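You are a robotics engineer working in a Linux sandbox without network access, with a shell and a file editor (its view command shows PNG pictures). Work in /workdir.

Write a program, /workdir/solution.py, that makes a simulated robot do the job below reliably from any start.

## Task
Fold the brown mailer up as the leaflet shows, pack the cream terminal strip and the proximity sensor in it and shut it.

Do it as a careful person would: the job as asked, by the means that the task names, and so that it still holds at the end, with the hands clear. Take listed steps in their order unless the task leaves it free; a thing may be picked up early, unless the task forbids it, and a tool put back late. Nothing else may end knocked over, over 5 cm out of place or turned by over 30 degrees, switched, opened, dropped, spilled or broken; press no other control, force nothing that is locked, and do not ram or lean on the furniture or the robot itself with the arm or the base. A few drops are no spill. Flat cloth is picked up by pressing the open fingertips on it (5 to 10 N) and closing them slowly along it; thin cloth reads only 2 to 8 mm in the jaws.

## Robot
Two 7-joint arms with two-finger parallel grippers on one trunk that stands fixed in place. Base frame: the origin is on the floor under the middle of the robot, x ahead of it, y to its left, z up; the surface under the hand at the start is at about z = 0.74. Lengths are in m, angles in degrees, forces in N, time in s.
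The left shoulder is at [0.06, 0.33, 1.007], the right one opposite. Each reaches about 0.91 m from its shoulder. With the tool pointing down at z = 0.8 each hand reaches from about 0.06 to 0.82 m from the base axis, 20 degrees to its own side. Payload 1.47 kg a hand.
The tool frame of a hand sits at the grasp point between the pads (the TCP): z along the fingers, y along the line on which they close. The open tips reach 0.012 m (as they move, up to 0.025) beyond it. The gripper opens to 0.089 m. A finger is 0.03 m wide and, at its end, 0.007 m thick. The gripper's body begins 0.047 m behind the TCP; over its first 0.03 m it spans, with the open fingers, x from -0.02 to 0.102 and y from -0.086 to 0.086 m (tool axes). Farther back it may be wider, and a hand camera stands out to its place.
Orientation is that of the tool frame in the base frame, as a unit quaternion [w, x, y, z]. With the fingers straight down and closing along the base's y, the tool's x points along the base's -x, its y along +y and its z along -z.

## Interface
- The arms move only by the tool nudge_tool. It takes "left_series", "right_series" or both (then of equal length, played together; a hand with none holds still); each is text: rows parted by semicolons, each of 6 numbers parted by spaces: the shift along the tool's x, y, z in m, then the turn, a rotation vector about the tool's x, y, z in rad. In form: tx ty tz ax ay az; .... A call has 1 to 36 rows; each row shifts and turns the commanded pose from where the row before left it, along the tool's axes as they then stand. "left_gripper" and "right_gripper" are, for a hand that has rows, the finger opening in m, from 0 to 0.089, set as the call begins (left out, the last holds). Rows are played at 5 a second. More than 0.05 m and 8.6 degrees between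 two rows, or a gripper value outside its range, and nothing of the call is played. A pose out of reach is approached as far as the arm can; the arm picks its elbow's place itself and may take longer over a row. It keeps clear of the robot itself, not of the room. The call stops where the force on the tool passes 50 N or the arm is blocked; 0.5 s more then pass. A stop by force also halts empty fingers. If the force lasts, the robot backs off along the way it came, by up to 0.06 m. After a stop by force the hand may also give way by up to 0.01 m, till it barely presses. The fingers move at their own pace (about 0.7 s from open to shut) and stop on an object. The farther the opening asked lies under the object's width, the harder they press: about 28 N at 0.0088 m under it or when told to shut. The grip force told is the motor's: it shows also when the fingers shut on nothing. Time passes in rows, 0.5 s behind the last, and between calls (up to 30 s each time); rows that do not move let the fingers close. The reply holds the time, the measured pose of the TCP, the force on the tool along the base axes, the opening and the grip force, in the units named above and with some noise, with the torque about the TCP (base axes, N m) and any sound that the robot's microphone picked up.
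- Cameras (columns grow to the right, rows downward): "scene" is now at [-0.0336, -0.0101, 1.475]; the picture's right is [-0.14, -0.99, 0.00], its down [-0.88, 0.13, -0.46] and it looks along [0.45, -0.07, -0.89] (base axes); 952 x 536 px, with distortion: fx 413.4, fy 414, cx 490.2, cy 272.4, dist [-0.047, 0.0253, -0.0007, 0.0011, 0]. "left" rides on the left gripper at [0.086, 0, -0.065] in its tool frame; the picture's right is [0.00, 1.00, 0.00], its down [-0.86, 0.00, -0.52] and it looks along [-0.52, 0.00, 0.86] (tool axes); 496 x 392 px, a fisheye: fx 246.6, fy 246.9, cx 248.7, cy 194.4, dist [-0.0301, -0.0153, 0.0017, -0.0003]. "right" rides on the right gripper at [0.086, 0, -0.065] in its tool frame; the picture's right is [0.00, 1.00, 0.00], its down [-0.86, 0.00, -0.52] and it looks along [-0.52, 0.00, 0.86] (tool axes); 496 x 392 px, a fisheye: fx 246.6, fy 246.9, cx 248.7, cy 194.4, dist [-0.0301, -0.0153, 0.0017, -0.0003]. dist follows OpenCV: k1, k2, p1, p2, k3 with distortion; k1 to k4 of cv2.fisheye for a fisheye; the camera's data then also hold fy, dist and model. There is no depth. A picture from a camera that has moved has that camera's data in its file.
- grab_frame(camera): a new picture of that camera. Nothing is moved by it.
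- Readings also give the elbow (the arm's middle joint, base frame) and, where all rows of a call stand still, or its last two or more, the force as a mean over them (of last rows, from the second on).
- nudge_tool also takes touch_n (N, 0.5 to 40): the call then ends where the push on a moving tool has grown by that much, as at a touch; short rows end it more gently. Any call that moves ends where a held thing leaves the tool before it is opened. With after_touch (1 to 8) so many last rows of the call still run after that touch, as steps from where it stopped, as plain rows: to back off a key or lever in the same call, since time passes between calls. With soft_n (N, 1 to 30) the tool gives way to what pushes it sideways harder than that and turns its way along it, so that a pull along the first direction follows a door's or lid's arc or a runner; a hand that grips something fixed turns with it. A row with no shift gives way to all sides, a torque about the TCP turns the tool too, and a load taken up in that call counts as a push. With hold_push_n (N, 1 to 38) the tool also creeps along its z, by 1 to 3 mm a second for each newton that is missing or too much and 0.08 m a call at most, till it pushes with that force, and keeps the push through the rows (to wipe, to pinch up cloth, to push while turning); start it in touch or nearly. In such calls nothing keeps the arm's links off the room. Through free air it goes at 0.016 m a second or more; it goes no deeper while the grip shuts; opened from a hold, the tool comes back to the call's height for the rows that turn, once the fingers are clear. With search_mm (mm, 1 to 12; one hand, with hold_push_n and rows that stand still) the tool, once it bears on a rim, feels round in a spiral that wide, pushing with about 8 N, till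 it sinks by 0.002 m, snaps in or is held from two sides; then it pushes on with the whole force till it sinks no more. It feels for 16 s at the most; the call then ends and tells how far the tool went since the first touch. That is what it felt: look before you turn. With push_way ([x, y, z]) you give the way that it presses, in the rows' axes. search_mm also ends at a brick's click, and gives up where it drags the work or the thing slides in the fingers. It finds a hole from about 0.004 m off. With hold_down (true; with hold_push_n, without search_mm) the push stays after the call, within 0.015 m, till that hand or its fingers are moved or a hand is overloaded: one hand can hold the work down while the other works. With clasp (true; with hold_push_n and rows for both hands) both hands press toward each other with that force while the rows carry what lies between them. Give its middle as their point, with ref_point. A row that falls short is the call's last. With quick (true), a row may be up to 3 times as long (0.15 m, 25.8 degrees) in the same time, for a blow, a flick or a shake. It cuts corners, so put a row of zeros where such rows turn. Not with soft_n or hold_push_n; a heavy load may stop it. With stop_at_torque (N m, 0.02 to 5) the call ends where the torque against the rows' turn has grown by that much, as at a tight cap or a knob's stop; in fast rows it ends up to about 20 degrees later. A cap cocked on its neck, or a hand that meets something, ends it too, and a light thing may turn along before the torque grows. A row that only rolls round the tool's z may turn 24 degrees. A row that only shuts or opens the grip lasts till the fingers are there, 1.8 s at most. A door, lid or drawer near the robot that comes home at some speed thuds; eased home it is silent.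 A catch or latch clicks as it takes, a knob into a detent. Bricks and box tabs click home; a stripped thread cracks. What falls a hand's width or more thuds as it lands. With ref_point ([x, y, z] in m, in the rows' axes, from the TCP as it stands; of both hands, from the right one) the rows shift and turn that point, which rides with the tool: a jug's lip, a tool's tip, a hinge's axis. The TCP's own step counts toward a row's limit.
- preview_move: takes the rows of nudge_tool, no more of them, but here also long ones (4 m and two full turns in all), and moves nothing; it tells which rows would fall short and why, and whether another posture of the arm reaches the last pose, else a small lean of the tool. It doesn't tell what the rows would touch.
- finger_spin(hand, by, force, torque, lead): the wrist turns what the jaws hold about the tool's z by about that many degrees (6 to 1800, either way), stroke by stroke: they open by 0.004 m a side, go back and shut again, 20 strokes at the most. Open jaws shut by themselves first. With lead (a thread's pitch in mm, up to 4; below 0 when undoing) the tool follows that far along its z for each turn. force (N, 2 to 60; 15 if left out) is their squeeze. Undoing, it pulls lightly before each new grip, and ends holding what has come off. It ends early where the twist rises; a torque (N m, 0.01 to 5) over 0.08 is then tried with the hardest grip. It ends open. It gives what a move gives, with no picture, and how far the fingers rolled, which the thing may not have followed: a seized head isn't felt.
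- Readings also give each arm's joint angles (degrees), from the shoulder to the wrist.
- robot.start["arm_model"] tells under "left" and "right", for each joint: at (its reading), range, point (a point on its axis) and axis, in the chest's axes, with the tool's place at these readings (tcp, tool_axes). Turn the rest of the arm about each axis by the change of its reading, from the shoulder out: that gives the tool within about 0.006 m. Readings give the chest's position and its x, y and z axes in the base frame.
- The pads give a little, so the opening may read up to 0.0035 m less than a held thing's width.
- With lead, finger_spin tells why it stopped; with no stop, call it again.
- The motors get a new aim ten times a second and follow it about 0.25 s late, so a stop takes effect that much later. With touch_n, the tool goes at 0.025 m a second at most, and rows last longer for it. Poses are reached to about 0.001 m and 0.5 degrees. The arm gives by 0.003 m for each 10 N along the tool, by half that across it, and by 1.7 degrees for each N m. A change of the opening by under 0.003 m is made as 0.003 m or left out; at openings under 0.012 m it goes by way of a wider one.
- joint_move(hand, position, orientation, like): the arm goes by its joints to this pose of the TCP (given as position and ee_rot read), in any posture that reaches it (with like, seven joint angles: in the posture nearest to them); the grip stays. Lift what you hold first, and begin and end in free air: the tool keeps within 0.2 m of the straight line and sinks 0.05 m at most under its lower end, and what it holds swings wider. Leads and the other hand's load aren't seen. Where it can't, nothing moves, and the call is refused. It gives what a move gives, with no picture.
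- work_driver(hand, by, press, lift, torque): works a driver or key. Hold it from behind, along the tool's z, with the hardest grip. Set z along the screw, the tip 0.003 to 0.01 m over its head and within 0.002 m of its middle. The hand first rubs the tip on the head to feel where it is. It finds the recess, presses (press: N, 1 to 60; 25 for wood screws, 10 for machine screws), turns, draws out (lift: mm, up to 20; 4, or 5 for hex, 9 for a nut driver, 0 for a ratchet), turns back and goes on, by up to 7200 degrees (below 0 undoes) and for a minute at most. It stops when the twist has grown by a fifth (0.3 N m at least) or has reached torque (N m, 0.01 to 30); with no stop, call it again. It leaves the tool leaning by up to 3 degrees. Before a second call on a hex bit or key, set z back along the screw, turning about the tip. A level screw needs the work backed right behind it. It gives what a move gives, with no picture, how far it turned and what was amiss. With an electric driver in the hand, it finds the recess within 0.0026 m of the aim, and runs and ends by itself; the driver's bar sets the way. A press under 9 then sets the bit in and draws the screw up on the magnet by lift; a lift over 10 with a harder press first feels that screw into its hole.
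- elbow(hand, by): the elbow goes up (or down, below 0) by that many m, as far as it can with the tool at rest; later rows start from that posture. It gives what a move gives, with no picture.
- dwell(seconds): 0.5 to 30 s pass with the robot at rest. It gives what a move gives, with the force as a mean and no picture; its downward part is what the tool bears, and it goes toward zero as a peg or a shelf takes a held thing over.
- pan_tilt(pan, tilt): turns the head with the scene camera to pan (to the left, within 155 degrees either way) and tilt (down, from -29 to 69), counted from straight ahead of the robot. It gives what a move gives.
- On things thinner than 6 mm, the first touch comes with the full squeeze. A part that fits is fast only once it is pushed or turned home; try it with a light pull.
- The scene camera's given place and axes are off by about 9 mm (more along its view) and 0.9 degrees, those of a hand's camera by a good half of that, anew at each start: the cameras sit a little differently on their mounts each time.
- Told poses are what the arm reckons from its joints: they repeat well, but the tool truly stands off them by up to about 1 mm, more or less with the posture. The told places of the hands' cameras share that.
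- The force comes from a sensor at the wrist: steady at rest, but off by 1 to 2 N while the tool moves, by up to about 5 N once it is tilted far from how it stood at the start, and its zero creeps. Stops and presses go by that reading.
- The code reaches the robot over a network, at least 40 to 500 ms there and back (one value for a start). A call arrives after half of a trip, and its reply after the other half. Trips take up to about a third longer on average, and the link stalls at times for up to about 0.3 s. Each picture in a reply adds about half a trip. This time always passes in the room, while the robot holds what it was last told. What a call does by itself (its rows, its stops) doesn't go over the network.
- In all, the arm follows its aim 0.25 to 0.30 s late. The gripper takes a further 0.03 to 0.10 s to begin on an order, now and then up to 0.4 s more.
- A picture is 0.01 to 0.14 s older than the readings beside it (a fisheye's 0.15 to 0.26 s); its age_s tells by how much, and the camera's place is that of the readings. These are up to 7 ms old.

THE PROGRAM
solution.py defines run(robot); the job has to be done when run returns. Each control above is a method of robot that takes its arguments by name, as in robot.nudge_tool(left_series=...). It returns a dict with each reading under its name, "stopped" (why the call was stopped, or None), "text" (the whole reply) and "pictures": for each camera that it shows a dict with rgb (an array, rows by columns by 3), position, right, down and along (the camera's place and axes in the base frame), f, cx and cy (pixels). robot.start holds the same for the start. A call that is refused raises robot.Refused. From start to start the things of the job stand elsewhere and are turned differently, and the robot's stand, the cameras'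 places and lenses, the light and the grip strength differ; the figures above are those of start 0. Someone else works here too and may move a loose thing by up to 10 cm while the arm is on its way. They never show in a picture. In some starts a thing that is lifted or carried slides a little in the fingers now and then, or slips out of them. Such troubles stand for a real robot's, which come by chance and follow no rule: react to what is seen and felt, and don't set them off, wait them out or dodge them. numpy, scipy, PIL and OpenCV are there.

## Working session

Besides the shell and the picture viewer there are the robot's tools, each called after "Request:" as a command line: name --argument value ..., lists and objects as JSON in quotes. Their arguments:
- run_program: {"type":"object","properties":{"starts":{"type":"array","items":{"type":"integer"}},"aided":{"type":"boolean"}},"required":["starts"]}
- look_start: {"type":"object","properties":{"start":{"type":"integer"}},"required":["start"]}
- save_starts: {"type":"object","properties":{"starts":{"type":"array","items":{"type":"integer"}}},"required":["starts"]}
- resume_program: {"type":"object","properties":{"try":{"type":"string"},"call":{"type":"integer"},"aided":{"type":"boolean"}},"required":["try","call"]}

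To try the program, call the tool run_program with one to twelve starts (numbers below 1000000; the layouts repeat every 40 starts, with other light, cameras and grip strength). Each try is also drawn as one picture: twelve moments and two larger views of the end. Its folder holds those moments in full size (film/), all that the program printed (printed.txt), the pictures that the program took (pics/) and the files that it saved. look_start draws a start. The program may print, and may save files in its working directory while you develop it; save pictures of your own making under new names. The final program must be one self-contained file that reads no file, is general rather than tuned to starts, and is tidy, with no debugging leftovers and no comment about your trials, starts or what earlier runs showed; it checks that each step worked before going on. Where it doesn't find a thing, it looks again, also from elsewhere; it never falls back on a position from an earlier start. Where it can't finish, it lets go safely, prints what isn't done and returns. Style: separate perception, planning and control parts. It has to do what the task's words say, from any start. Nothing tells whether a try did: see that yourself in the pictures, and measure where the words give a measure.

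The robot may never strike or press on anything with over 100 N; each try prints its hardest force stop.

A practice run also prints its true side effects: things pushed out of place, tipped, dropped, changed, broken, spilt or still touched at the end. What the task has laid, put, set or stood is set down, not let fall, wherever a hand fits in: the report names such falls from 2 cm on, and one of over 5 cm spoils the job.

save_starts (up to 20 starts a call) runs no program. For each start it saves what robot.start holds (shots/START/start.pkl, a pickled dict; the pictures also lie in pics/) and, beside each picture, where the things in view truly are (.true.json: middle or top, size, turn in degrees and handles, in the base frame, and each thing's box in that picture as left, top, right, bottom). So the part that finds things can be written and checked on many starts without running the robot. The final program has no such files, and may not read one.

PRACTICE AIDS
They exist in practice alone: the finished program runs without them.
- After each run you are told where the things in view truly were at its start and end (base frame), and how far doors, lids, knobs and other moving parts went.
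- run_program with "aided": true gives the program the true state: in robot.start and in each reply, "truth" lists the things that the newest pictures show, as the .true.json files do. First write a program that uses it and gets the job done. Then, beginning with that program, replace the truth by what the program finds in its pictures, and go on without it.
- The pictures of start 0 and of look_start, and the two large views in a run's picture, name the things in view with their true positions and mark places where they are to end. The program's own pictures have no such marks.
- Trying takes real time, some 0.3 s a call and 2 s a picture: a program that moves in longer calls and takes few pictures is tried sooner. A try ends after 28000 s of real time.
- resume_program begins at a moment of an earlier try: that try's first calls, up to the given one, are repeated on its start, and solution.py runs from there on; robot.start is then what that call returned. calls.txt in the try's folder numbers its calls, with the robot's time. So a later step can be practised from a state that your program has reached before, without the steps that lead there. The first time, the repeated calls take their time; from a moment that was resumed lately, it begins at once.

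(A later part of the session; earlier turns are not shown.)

View /workdir/v/m0.png

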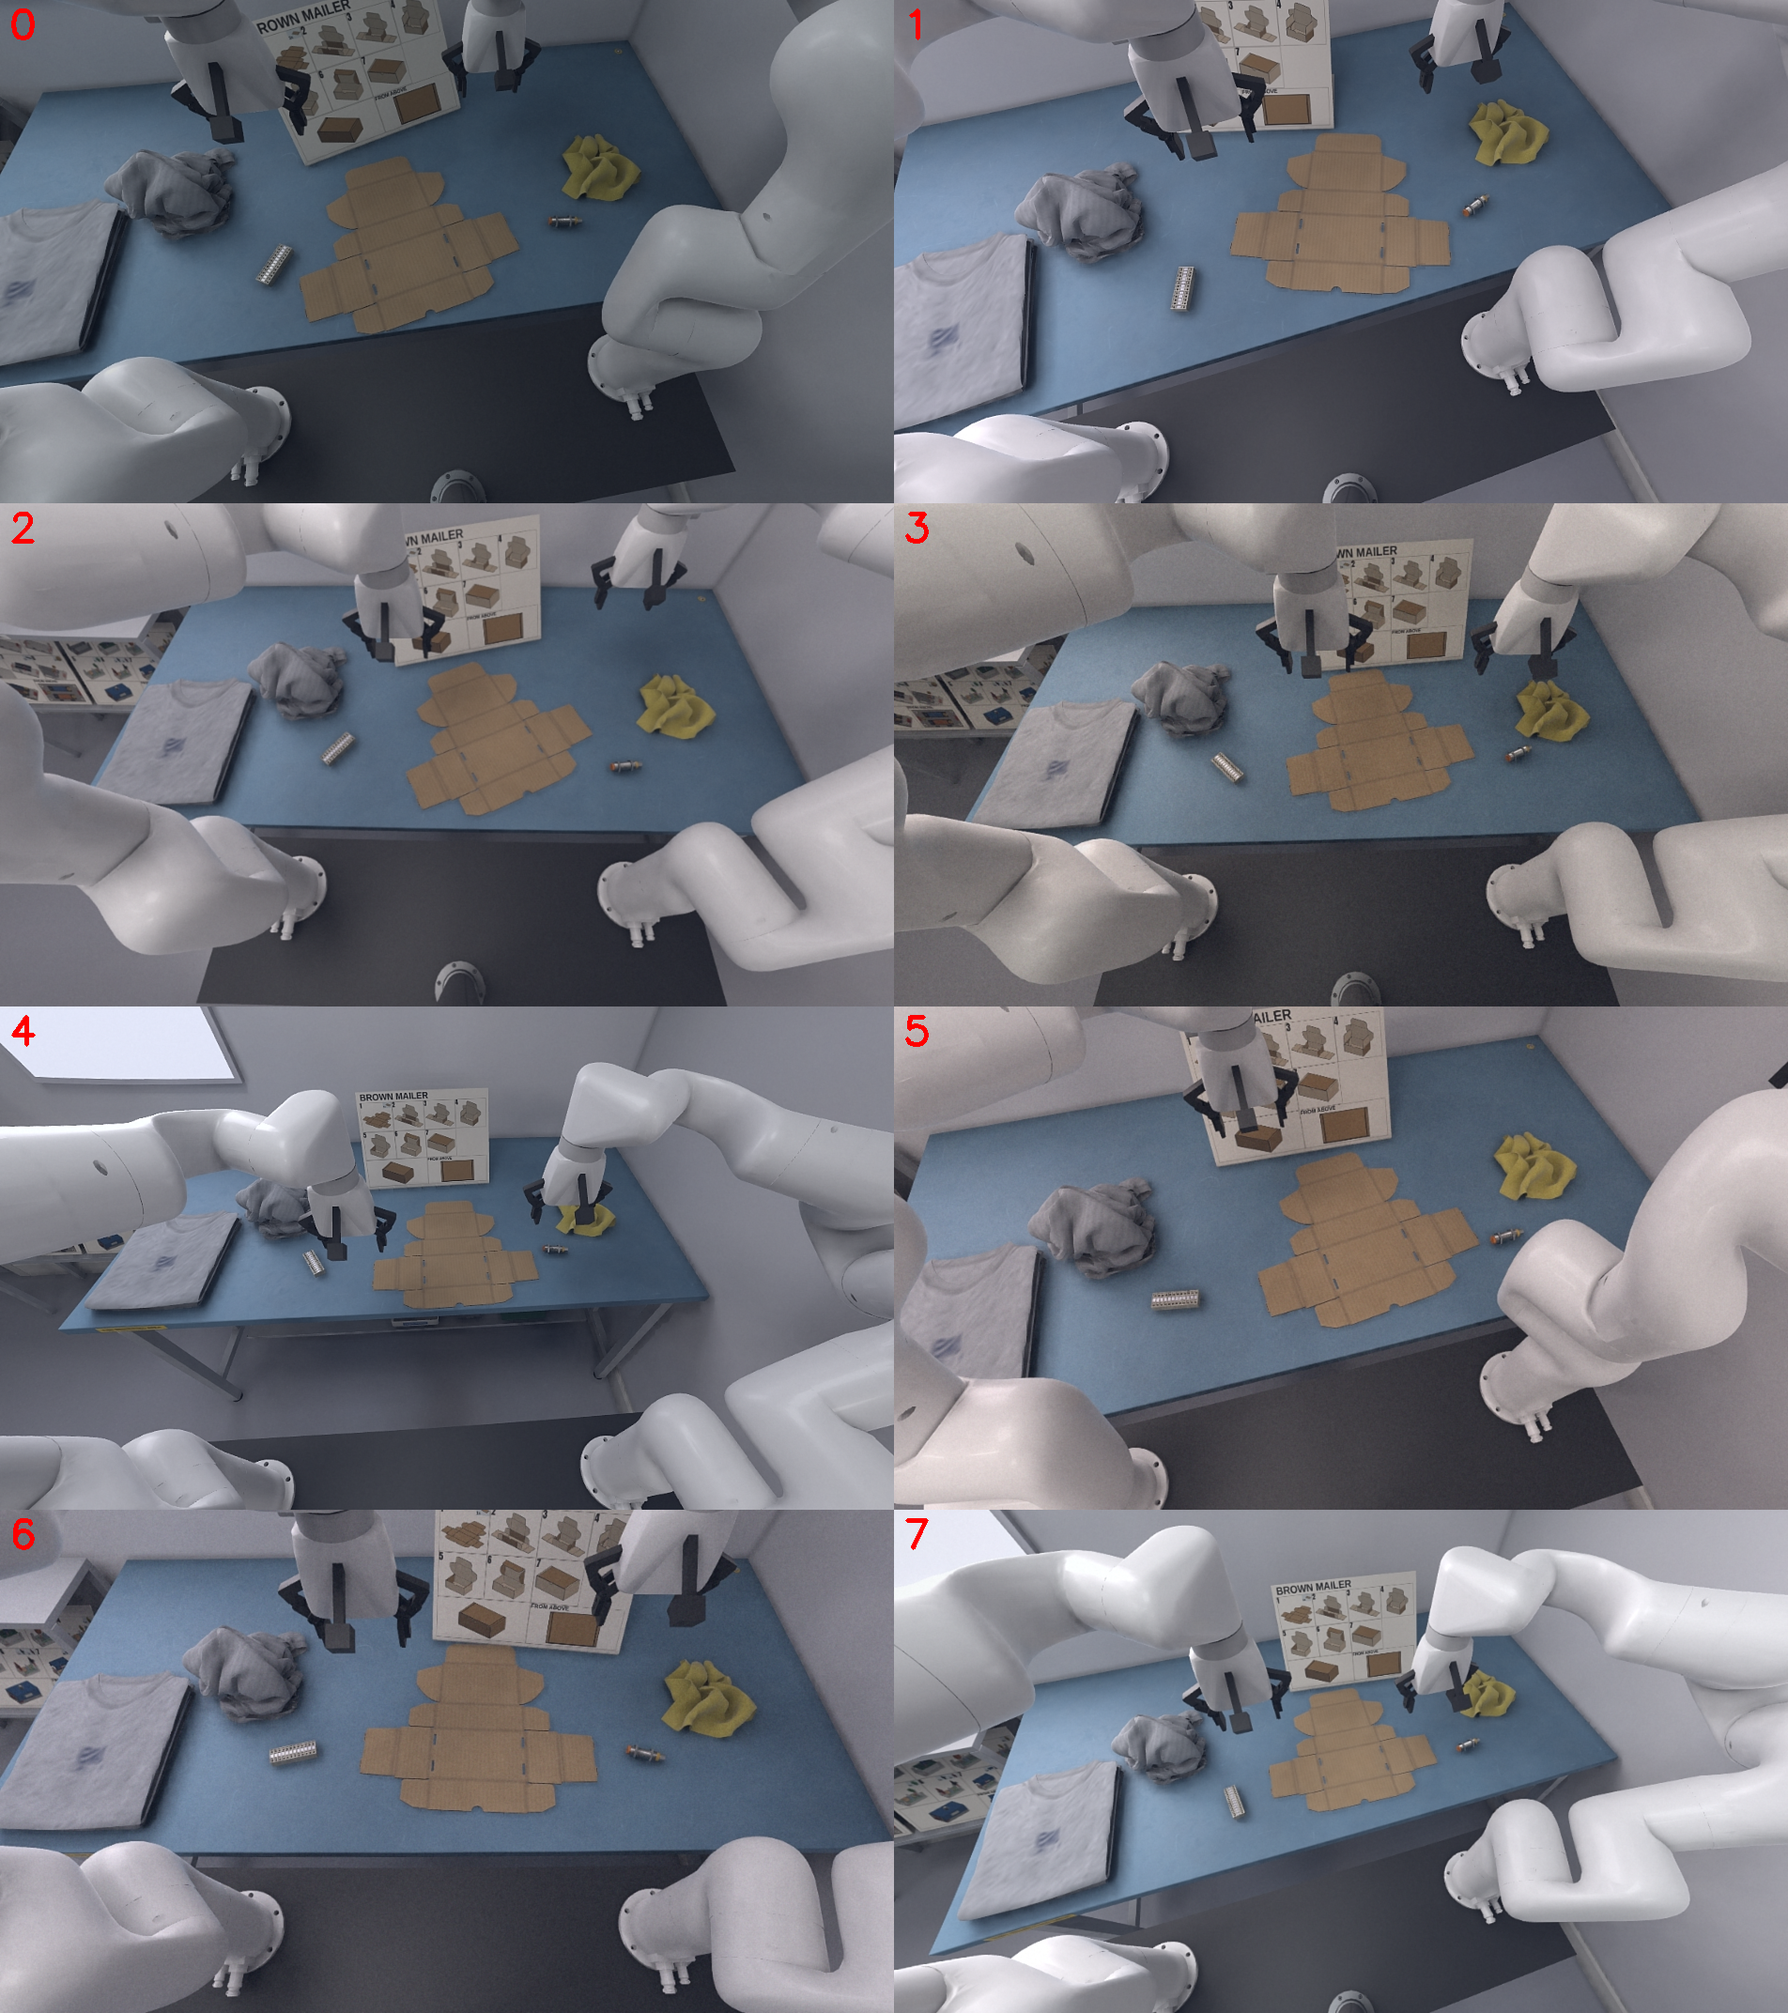

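View /workdir/v/m2.png

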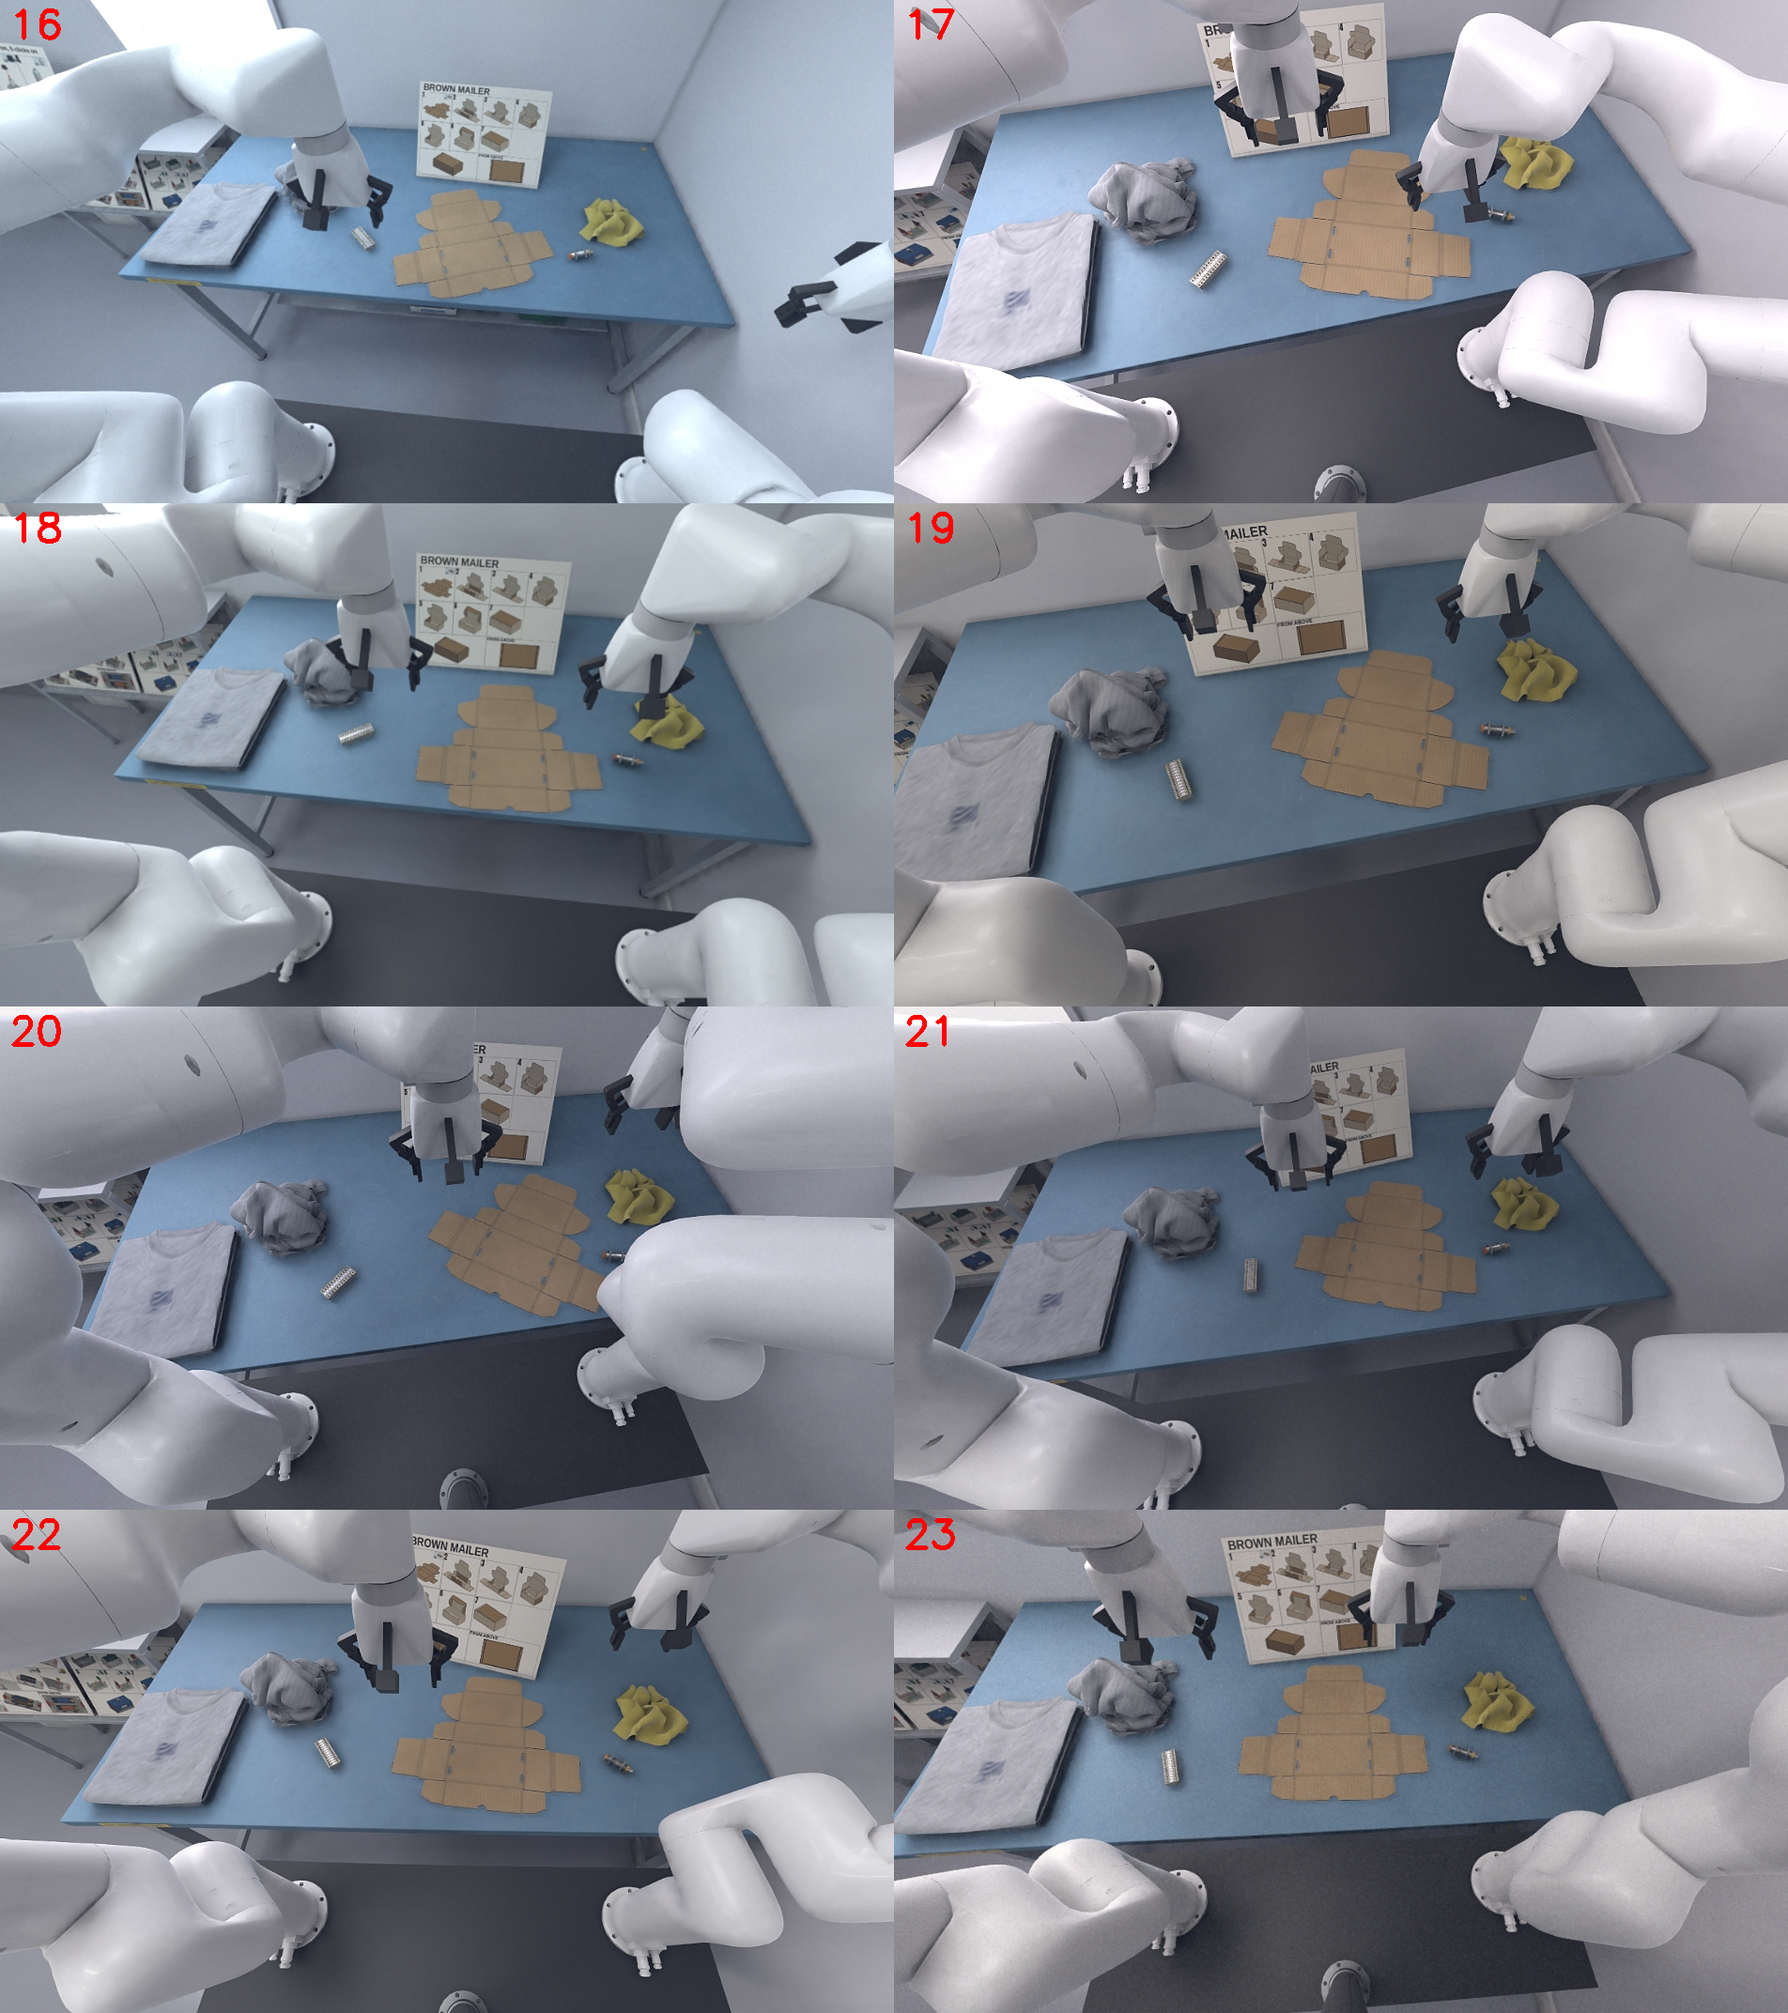

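```bash
cd /workdir; python3 -c "
import json,glob,numpy as np
for i in [4,7,16,29]:
    th={}
    for f in glob.glob(f'shots/{i}/pics/*.true.json'):
        for t in json.load(open(f))['things']: th[t['name']]=t
    m=th['brown mailer']; c=np.array(m['centre']); 
    a=np.array(th['brown mailer lid']['pivot'])-c; yaw=np.arctan2(a[1],a[0])
    R=np.array([[np.cos(yaw),np.sin(yaw),0],[-np.sin(yaw),np.cos(yaw),0],[0,0,1]])
    print(i,np.degrees(yaw),m['yaw']+90)
    for n,t in sorted(th.items()):
        f=lambda p:np.round(R@(np.array(p)-c)*1000).astype(int).tolist()
        print('  ',n,f(t.get('centre',t.get('top'))),'piv',f(t['pivot']) if 'pivot' in t else '', 'h',[f(h) for h in t.get('handles',[])],t.get('shut_open'),t.get('size',''))
"

```

```text
Traceback (most recent call last):
  File "<string>", line 8, in <module>
    a=np.array(th['brown mailer lid']['pivot'])-c; yaw=np.arctan2(a[1],a[0])
               ~~^^^^^^^^^^^^^^^^^^^^
KeyError: 'brown mailer lid'
```

```bash
cd /workdir; python3 -c "
import json,glob,numpy as np,collections
acc=collections.defaultdict(list)
for i in range(40):
    th={}
    for f in glob.glob(f'shots/{i}/pics/*.true.json'):
        for t in json.load(open(f))['things']: th[t['name']]=t
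    m=th['brown mailer']; c=np.array(m['centre']); 
    yaw=np.radians(m['yaw']+90)
    R=np.array([[np.cos(yaw),np.sin(yaw),0],[-np.sin(yaw),np.cos(yaw),0],[0,0,1]])
    for n,t in sorted(th.items()):
        f=lambda p:(R@(np.array(p)-c)*1000)
        if 'pivot' in t:
            acc[n].append(np.r_[f(t['centre']),f(t['pivot']),f(t['handles'][0]) if 'handles' in t else [0,0,0],t['shut_open'],t['now']])
        elif 'mailer' in n: acc[n].append(np.r_[f(t.get('centre',t.get('top')))])
        if n=='mailer leaflet': print(i,t)
np.set_printoptions(suppress=True,linewidth=200)
for n,a in sorted(acc.items()): print(n,len(a),np.round(np.mean(a,0),1),np.round(np.std(a,0).max(),1))
"

```

```text
5 {'name': 'mailer leaflet', 'centre': [0.787, -0.084, 0.873], 'size': [0.42, 0.193, 0.265], 'yaw': -92.0, 'tilt': 0, 'foot_top_z': [0.74, 1.005], 'box': [59, 210, 327, 344]}
brown mailer 40 [0. 0. 0.] 0.0
brown mailer back wall 31 [88.1  0.1  0.  56.4  0.   0.   0.   0.   0.  90.   0.   0. ] 0.6
brown mailer front wall 21 [-87.6  -0.2   0.  -56.5  -0.1   0.    0.    0.    0.   90.    0.    0. ] 0.6
brown mailer inside 40 [4. 0. 2.] 0.5
brown mailer left back ear 34 [ 86.6 115.    0.   88.8  89.9   0.   82.7 134.4   0.   90.    0.    0. ] 0.7
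brown mailer left front ear 27 [-86.7 114.8   0.  -88.8  89.8   0.  -82.8 134.3   0.   90.    0.    0. ] 0.8
brown mailer left inner wall 37 [ -0.1 194.2   0.   -0.1 163.1   0.   -0.1 217.3   0.   90.    0.    0. ] 1.2
brown mailer left lid wing 21 [174.9 105.1   0.  172.8  81.9   0.  186.4 127.7   0.   90.    0.    0. ] 1.1
brown mailer left outer wall 39 [ -0.1 125.    0.   -0.   93.3   0.    0.    0.    0.   90.    0.    0. ] 0.6
brown mailer left wall top 38 [ -0.1 159.9   0.   -0.1 156.3   0.    0.    0.    0.   90.    0.    0. ] 0.9
brown mailer lid 19 [174.5  -0.1   0.  119.3   0.1   0.    0.    0.    0.   90.    0.    0. ] 1.1
brown mailer right back ear 34 [  86.7 -114.9    0.    88.8  -89.9    0.    82.7 -134.4    0.    90.     0.     0. ] 0.8
brown mailer right front ear 25 [ -86.7 -115.     0.   -88.7  -89.9    0.   -82.7 -134.5    0.    90.     0.     0. ] 0.9
brown mailer right inner wall 34 [   0.2 -194.2    0.     0.1 -163.2    0.     0.3 -217.5    0.    90.     0.     0. ] 1.2
brown mailer right lid wing 20 [ 174.8 -105.4    0.   172.7  -82.     0.   186.  -128.2    0.    90.     0.     0. ] 1.0
brown mailer right outer wall 35 [   0.  -125.     0.     0.1  -93.3    0.     0.     0.     0.    90.     0.     0. ] 0.8
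brown mailer right wall top 35 [   0.1 -159.9    0.     0.1 -156.3    0.     0.     0.     0.    90.     0.     0. ] 1.0
brown mailer tuck flap 13 [257.2   0.    0.  229.    0.1   0.  277.2   0.1   0.   90.    0.    0. ] 1.6
mailer leaflet 1 [418.5  19.1 132. ] 0.0
```

```bash
cd /workdir; mkdir -p dev; cat > dev/lib0.py <<'EOF'
import numpy as np, cv2, pickle
from scipy.spatial.transform import Rotation as Rot, Slerp

def quat_to_R(q):
    return Rot.from_quat([q[1], q[2], q[3], q[0]]).as_matrix()
def R_to_quat(R):
    x, y, z, w = Rot.from_matrix(R).as_quat(); return [float(w), float(x), float(y), float(z)]
def unit(v):
    v = np.asarray(v, float); return v / np.linalg.norm(v)
def frame(z, x):
    z = unit(z); x = np.asarray(x, float); x = unit(x - z * (x @ z)); return np.column_stack([x, np.cross(z, x), z])
def rz(deg): return Rot.from_euler('z', deg, degrees=True).as_matrix()
def ry(deg): return Rot.from_euler('y', deg, degrees=True).as_matrix()
def rx(deg): return Rot.from_euler('x', deg, degrees=True).as_matrix()
DOWN = np.diag([-1., 1, -1])

class Rig:
    def __init__(s, robot):
        s.r = robot; s.last = robot.start; s.n = 0
    def pose(s, h):
        return np.array(s.last[h + '_position']), quat_to_R(s.last[h + '_ee_rot'])
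    def path(s, h, wps, step=0.03, turn=7):
        p, R = s.pose(h); out = []
        for q, Q in wps:
            q = np.asarray(q, float)
            rv = Rot.from_matrix(R.T @ Q).as_rotvec()
            n = max(1, int(np.ceil(max(np.linalg.norm(q - p) / step, np.degrees(np.linalg.norm(rv)) / turn))))
            for i in range(1, n + 1):
                out.append((p + (q - p) * i / n, R @ Rot.from_rotvec(rv * i / n).as_matrix()))
            p, R = q, Q
        return out
    def rows(s, h, poses):
        p, R = s.pose(h); out = []
        for q, Q in poses:
            out.append(' '.join('%.5f' % v for v in np.r_[R.T @ (q - p), Rot.from_matrix(R.T @ Q).as_rotvec()]))
            p, R = q, Q
        return '; '.join(out)
    def go(s, h, wps, grip=None, step=0.03, turn=7, **kw):
        poses = s.path(h, wps, step, turn)
        for i in range(0, len(poses), 36):
            a = {h + '_series': s.rows(h, poses[i:i + 36])}
            if grip is not None: a[h + '_gripper'] = grip
            s.last = s.r.nudge_tool(**a, **kw)
            if s.last['stopped']: print('  stopped:', s.last['stopped']); break
        p, R = s.pose(h)
        print(h, 'err mm', np.round((p - wps[-1][0]) * 1000, 1), 'deg %.1f' % np.degrees(Rot.from_matrix(R.T @ wps[-1][1]).magnitude()), 'F', s.last[h + '_wrist_force'], 'q', s.last[h + '_joint angles'])
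        return s.last
    def snap(s, cam, name):
        rep = s.r.grab_frame(camera=cam)
        pic = rep['pictures'][cam]
        pickle.dump((pic, {k: v for k, v in rep.items() if k != 'pictures'}), open(name + '.pkl', 'wb'))
        cv2.imwrite(name + '.png', pic['rgb'][..., ::-1])
        return pic
EOF
cat dev/lib0.py > solution.py; cat >> solution.py <<'EOF'

def run(robot):
    g = Rig(robot)
    print(robot.start.get('truth'))
    # start 5: mailer at .374,-.154 yaw 7 ; leaflet .787,-.084
    r = g.go('left', [([0.42, 0.25, 1.0], DOWN)])
    print(r['text']); print(r.keys(), r['pictures'].keys())
    g.go('right', [([0.45, -0.35, 1.0], DOWN)])
    g.snap('scene', 's0')
    R = ry(-35) @ DOWN
    for i, (y, z) in enumerate([(-0.084, 0.95), (0.0, 0.95), (-0.17, 0.95), (0.0, 0.89), (-0.17, 0.89)]):
        g.go('right', [([0.68 if i else 0.6, y, z], R)])
        g.snap('right', 'leaf%d' % i)
    g.go('right', [([0.5, -0.15, 1.0], DOWN)])
    R = ry(31) @ DOWN
    for i, (x, y, z) in enumerate([(0.45, -0.154, 1.0), (0.42, -0.04, 0.84), (0.42, -0.27, 0.84), (0.33, -0.06, 0.82), (0.6, -0.13, 0.85)]):
        g.go('right', [([x, y, z], R)])
        g.snap('right', 'blank%d' % i)
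    g.go('right', [([0.45, -0.2, 0.95], DOWN)])
    RL = frame([0, -0.857, 0.516], [0, 0.516, 0.857])
    RL = frame([0, -1, 0], [0, 0, 1]); RL = Rot.from_rotvec([-np.radians(31), 0, 0]).as_matrix() @ RL
    g.go('left', [([0.45, 0.05, 0.95], RL)])
    for i, o in enumerate([0.089, 0.04, 0.0]):
        g.go('right', [([0.45, -0.15, 0.95], DOWN)], grip=o); robot.dwell(seconds=1)
        g.snap('left', 'grip_side%d' % i)
    for i, o in enumerate([0.0, 0.04, 0.089]):
        g.go('right', [([0.45, -0.15, 0.95], rz(90) @ DOWN)], grip=o); robot.dwell(seconds=1)
        g.snap('left', 'grip_front%d' % i)
EOF
```

```text
(no output)
```

Request:
run_program --starts '[5]' --aided true

```text
start 5: the program ran to its end; ended at 57 s after 44 calls; force stops 0; side effects: work tee is still touched; picture: runs/003_start5/film.png
truly, at the start (base frame, m): brown mailer middle [0.374, -0.154, 0.741], turned -83.0 degrees; cream terminal strip middle [0.373, 0.235, 0.748], turned 81.0 degrees; brown mailer inside top [0.378, -0.153, 0.743], turned -83.0 degrees; proximity sensor middle [0.35, -0.441, 0.752], turned -86.0 degrees; brown mailer left lid wing middle [0.535, -0.029, 0.741], turned to 0.0 degrees (shut 90.0, open 0.0); brown mailer left back ear middle [0.446, -0.03, 0.741], turned to 0.0 degrees (shut 90.0, open 0.0); brown mailer lid middle [0.547, -0.133, 0.741], turned to -0.0 degrees (shut 90.0, open 0.0); brown mailer left wall top middle [0.355, 0.005, 0.741], turned to 0.0 degrees (shut 90.0, open 0.0); brown mailer back wall middle [0.461, -0.144, 0.741], turned to -0.0 degrees (shut 90.0, open 0.0); brown mailer left outer wall middle [0.359, -0.03, 0.741], turned to -0.0 degrees (shut 90.0, open 0.0); brown mailer tuck flap middle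 [0.629, -0.124, 0.741], turned to -0.0 degrees (shut 90.0, open 0.0); brown mailer left inner wall middle [0.351, 0.039, 0.741], turned to 0.0 degrees (shut 90.0, open 0.0); mailer leaflet middle [0.787, -0.084, 0.873], turned -92.0 degrees; brown mailer right lid wing middle [0.56, -0.238, 0.741], turned to 0.0 degrees (shut 90.0, open 0.0); brown mailer left front ear middle [0.274, -0.05, 0.741], turned to -0.0 degrees (shut 90.0, open 0.0); brown mailer right back ear middle [0.473, -0.258, 0.741], turned to 0.0 degrees (shut 90.0, open 0.0)
truly, at the end (base frame, m): brown mailer middle [0.374, -0.154, 0.741], turned -83.0 degrees; cream terminal strip middle [0.373, 0.235, 0.748], turned 81.0 degrees; brown mailer inside top [0.378, -0.153, 0.743], turned -83.0 degrees; proximity sensor middle [0.35, -0.441, 0.752], turned -86.0 degrees; brown mailer back wall middle [0.461, -0.144, 0.741], turned to -0.0 degrees (shut 90.0, open 0.0); brown mailer left back ear middle [0.446, -0.03, 0.741], turned to 0.0 degrees (shut 90.0, open 0.0); brown mailer lid middle [0.547, -0.133, 0.741], turned to -0.0 degrees (shut 90.0, open 0.0); brown mailer left inner wall middle [0.351, 0.039, 0.741], turned to 0.0 degrees (shut 90.0, open 0.0); brown mailer left wall top middle [0.355, 0.005, 0.741], turned to 0.0 degrees (shut 90.0, open 0.0); brown mailer right back ear middle [0.473, -0.258, 0.741], turned to 0.0 degrees (shut 90.0, open 0.0); brown mailer left lid wing middle [0.535, -0.029, 0.741], turned to 0.0 degrees (shut 90.0, open 0.0); brown mailer left outer wall middle [0.359, -0.03, 0.741], turned to -0.0 degrees (shut 90.0, open 0.0); brown mailer right lid wing middle [0.56, -0.238, 0.741], turned to 0.0 degrees (shut 90.0, open 0.0); brown mailer right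 outer wall middle [0.388, -0.278, 0.741], turned to -0.0 degrees (shut 90.0, open 0.0); brown mailer front wall middle [0.287, -0.164, 0.741], turned to 0.0 degrees (shut 90.0, open 0.0); brown mailer right wall top middle [0.392, -0.313, 0.741], turned to 0.0 degrees (shut 90.0, open 0.0)
truly, parts that move: brown mailer left lid wing turns from 90 (shut) to 0 (open) degrees: 0 at the start, 0 to 0 on the way, 0 at the end; brown mailer left back ear turns from 90 (shut) to 0 (open) degrees: 0 at the start, 0 to 0 on the way, 0 at the end; brown mailer lid turns from 90 (shut) to 0 (open) degrees: -0 at the start, -0 to -0 on the way, -0 at the end; brown mailer left wall top turns from 90 (shut) to 0 (open) degrees: 0 at the start, 0 to 0 on the way, 0 at the end; brown mailer back wall turns from 90 (shut) to 0 (open) degrees: -0 at the start, -0 to -0 on the way, -0 at the end; brown mailer left outer wall turns from 90 (shut) to 0 (open) degrees: -0 at the start, -0 to -0 on the way, -0 at the end; brown mailer tuck flap turns from 90 (shut) to 0 (open) degrees: -0 at the start, -0 to -0 on the way, -0 at the end; brown mailer left inner wall turns from 90 (shut) to 0 (open) degrees: 0 at the start, 0 to 0 on the way, 0 at the end
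, 'left_wrist_torque', 'left_opening', 'left_finger_force', 'left_joint angles', 'left_elbow', 'right_position', 'right_ee_rot', 'right_wrist_force', 'right_wrist_torque', 'right_opening', 'right_finger_force', 'right_joint angles', 'right_elbow', "left joints allow a turn about the tool's z of", 'chest position', 'chest axes', 'head pan, tilt', 'truth', 'pictures']) dict_keys([])
right err mm [-0.4  0.  -0.5] deg 0.0 F [0.0, -0.1, 0.2] q [-44.6, -21.0, 36.7, 128.2, 13.3, 69.4, 165.5]
right err mm [ 0.  -1.3 -1.5] deg 0.4 F [0.0, -0.1, 0.7] q [-77.4, -42.2, 98.9, 119.7, 50.6, 28.1, 175.7]
right err mm [-0.8  0.2  2.1] deg 0.4 F [-0.3, 0.3, 0.9] q [-93.8, -81.0, 83.5, 89.3, 83.9, 61.3, 175.5]
right err mm [ 1.   0.8 -1.1] deg 0.3 F [0.2, 0.1, 0.7] q [-96.6, -75.6, 83.9, 107.5, 90.7, 60.2, 150.6]
right err mm [ 0.5 -0.4  0.5] deg 0.3 F [0.2, 0.0, 1.2] q [-93.5, -84.2, 89.1, 91.0, 87.3, 56.1, 174.4]
right err mm [-0.5  0.3 -0.5] deg 0.2 F [0.3, 0.9, 0.9] q [-96.3, -79.6, 89.5, 109.8, 97.6, 56.1, 148.4]
right err mm [-0.7 -0.2 -0.6] deg 0.5 F [0.2, 0.4, 0.0] q [-85.6, -63.1, 70.7, 107.3, 58.6, 98.0, 160.2]
right err mm [0.4 0.1 0.8] deg 0.2 F [-0.3, 0.5, -0.5] q [-104.8, -54.8, 86.9, 86.5, 46.3, 124.4, 163.2]
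right err mm [-1.1 -0.3 -0.9] deg 0.5 F [-0.3, 0.2, -0.5] q [-94.8, -66.9, 97.9, 95.1, 63.6, 111.8, 173.2]
right err mm [-0.4  0.1  0.1] deg 0.2 F [-0.1, 0.5, -0.7] q [-104.2, -66.5, 91.9, 114.6, 51.0, 104.2, 143.1]
right err mm [ 0.1  0.  -0.8] deg 0.1 F [-0.5, 0.4, -0.9] q [-76.0, -68.0, 92.3, 117.2, 65.2, 108.6, 168.8]
right err mm [-5.3  1.6 -1.1] deg 0.3 F [-0.3, 0.4, -0.6] q [-139.5, -83.4, 83.9, 43.3, 87.6, 129.8, 176.0]
right err mm [-0.8 -1.1 -0.2] deg 0.6 F [0.1, -0.1, -0.2] q [-93.4, -97.2, 56.1, 123.5, 77.0, 121.8, 141.5]
left err mm [0.  1.  0.1] deg 0.3 F [1.2, 1.1, -0.6] q [-10.5, 39.5, 15.2, 129.0, 96.0, 110.3, -166.7]
right err mm [0.1 0.2 0. ] deg 0.1 F [0.5, 0.6, -0.1] q [-90.4, -97.7, 56.0, 119.2, 79.5, 123.2, 149.6]
right err mm [-0.3  0.1 -0.2] deg 0.2 F [0.2, 0.2, 0.0] q [-90.3, -97.7, 56.0, 119.4, 79.5, 123.2, 149.5]
right err mm [ 0.1 -0.2  0.1] deg 0.4 F [-0.1, 0.4, -0.1] q [-90.7, -97.3, 56.2, 118.9, 79.3, 123.5, 149.4]
right err mm [-0.2 -0.5  0. ] deg 0.4 F [-0.1, 0.0, 0.1] q [-86.6, -91.5, 59.9, 119.5, 75.4, 116.8, 61.2]
right err mm [0.  0.7 0. ] deg 0.3 F [0.0, 0.0, 0.1] q [-86.2, -91.8, 59.8, 119.8, 75.6, 116.5, 61.1]
right err mm [ 0.  -0.5  0.3] deg 0.2 F [0.0, 0.0, -0.1] q [-86.5, -91.4, 59.9, 119.5, 75.3, 116.7, 60.9]
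```

```bash
cd /workdir; ls runs/003_start5 runs/003_start5/*/ | head -80; head -c 3500 runs/003_start5/printed.txt | tail -c 1500; cat runs/003_start5/calls.txt | head -12 | cut -c1-300
python3 -c "
import cv2,numpy as np
d='runs/003_start5/'
ims=[cv2.resize(cv2.imread(d+f'leaf{i}.png')[::-1,::-1],None,fx=2,fy=2,interpolation=cv2.INTER_CUBIC) for i in range(1,5)]
cv2.imwrite('v/a.png',np.vstack([np.hstack(ims[:2]),np.hstack(ims[2:])]))
"
```

```text
runs/003_start5:
blank0.pkl
blank0.png
blank1.pkl
blank1.png
blank2.pkl
blank2.png
blank3.pkl
blank3.png
blank4.pkl
blank4.png
calls.txt
film
film.png
grip_front0.pkl
grip_front0.png
grip_front1.pkl
grip_front1.png
grip_front2.pkl
grip_front2.png
grip_side0.pkl
grip_side0.png
grip_side1.pkl
grip_side1.png
grip_side2.pkl
grip_side2.png
leaf0.pkl
leaf0.png
leaf1.pkl
leaf1.png
leaf2.pkl
leaf2.png
leaf3.pkl
leaf3.png
leaf4.pkl
leaf4.png
pics
printed.txt
s0.pkl
s0.png
solution.py

runs/003_start5/film/:
00_0s.png
01_6s.png
02_6s.png
03_11s.png
04_18s.png
05_24s.png
06_31s.png
07_38s.png
08_43s.png
09_50s.png
10_56s.png
11_57s.png

runs/003_start5/pics/:
000_left.json
000_left.png
000_right.json
000_right.png
000_scene.json
000_scene.png
004_scene.json
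004_scene.png
006_right.json
006_right.png
009_right.json
009_right.png
011_right.json
011_right.png
013_right.json
013_right.png
016_right.json
016_right.png
019_right.json
019_right.png
022_right.json
022_right.png
024_right.json
nner wall', 'centre': [0.351, 0.039, 0.741], 'handles': [[0.348, 0.062, 0.741]], 'moves': 'turns', 'axis': [0.99, 0.12, 0.0], 'pivot': [0.355, 0.008, 0.741], 'now': 0.0, 'shut_open': [90.0, 0.0]}, {'name': 'mailer leaflet', 'centre': [0.787, -0.084, 0.873], 'size': [0.42, 0.193, 0.265], 'yaw': -92.0, 'tilt': 0, 'foot_top_z': [0.74, 1.005]}, {'name': 'brown mailer right lid wing', 'centre': [0.56, -0.238, 0.741], 'handles': [[0.574, -0.259, 0.741]], 'moves': 'turns', 'axis': [-0.99, -0.12, 0.0], 'pivot': [0.555, -0.215, 0.741], 'now': 0.0, 'shut_open': [90.0, 0.0]}, {'name': 'brown mailer left front ear', 'centre': [0.274, -0.05, 0.741], 'handles': [[0.276, -0.03, 0.741]], 'moves': 'turns', 'axis': [0.99, 0.12, 0.0], 'pivot': [0.275, -0.075, 0.741], 'now': -0.0, 'shut_open': [90.0, 0.0]}, {'name': 'brown mailer right back ear', 'centre': [0.473, -0.258, 0.741], 'handles': [[0.472, -0.278, 0.741]], 'moves': 'turns', 'axis': [-0.99, -0.12, 0.0], 'pivot': [0.472, -0.233, 0.741], 'now': 0.0, 'shut_open': [90.0, 0.0]}]
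left err mm [-0.5 -0.3  0.5] deg 0.2 F [0.3, 0.2, -0.2] q [-2.1, -21.4, 12.8, 132.0, 5.0, 68.9, -171.8]
time_s: 2.6
left_position: [0.4195, 0.2497, 1.0005]
left_ee_rot: [0.0, -0.001, 1.0, -0.001]
left_wrist_force: [0.3, 0.2, -0.2]
left_wrist_torque: [-0.02, 0.04, 0.0]
left_opening: 0.0888
left_finger_force: 0.1
left_joint angles: [-2.1, -21.4, 12.8, 132.0, 5.0, 68.9, -171.8]
left_elbow: [0.0008, 0.3159, 1.299]
right_position: [0.2437, -0.686, 1.0425]
right_ee_rot: [01 2.6 s nudge_tool
2 6.1 s nudge_tool
3 6.2 s grab_frame
4 9.0 s nudge_tool
5 9.1 s grab_frame
6 11.3 s nudge_tool
7 11.3 s grab_frame
8 14.1 s nudge_tool
9 14.2 s grab_frame
10 16.0 s nudge_tool
11 16.1 s grab_frame
12 17.9 s nudge_tool
```

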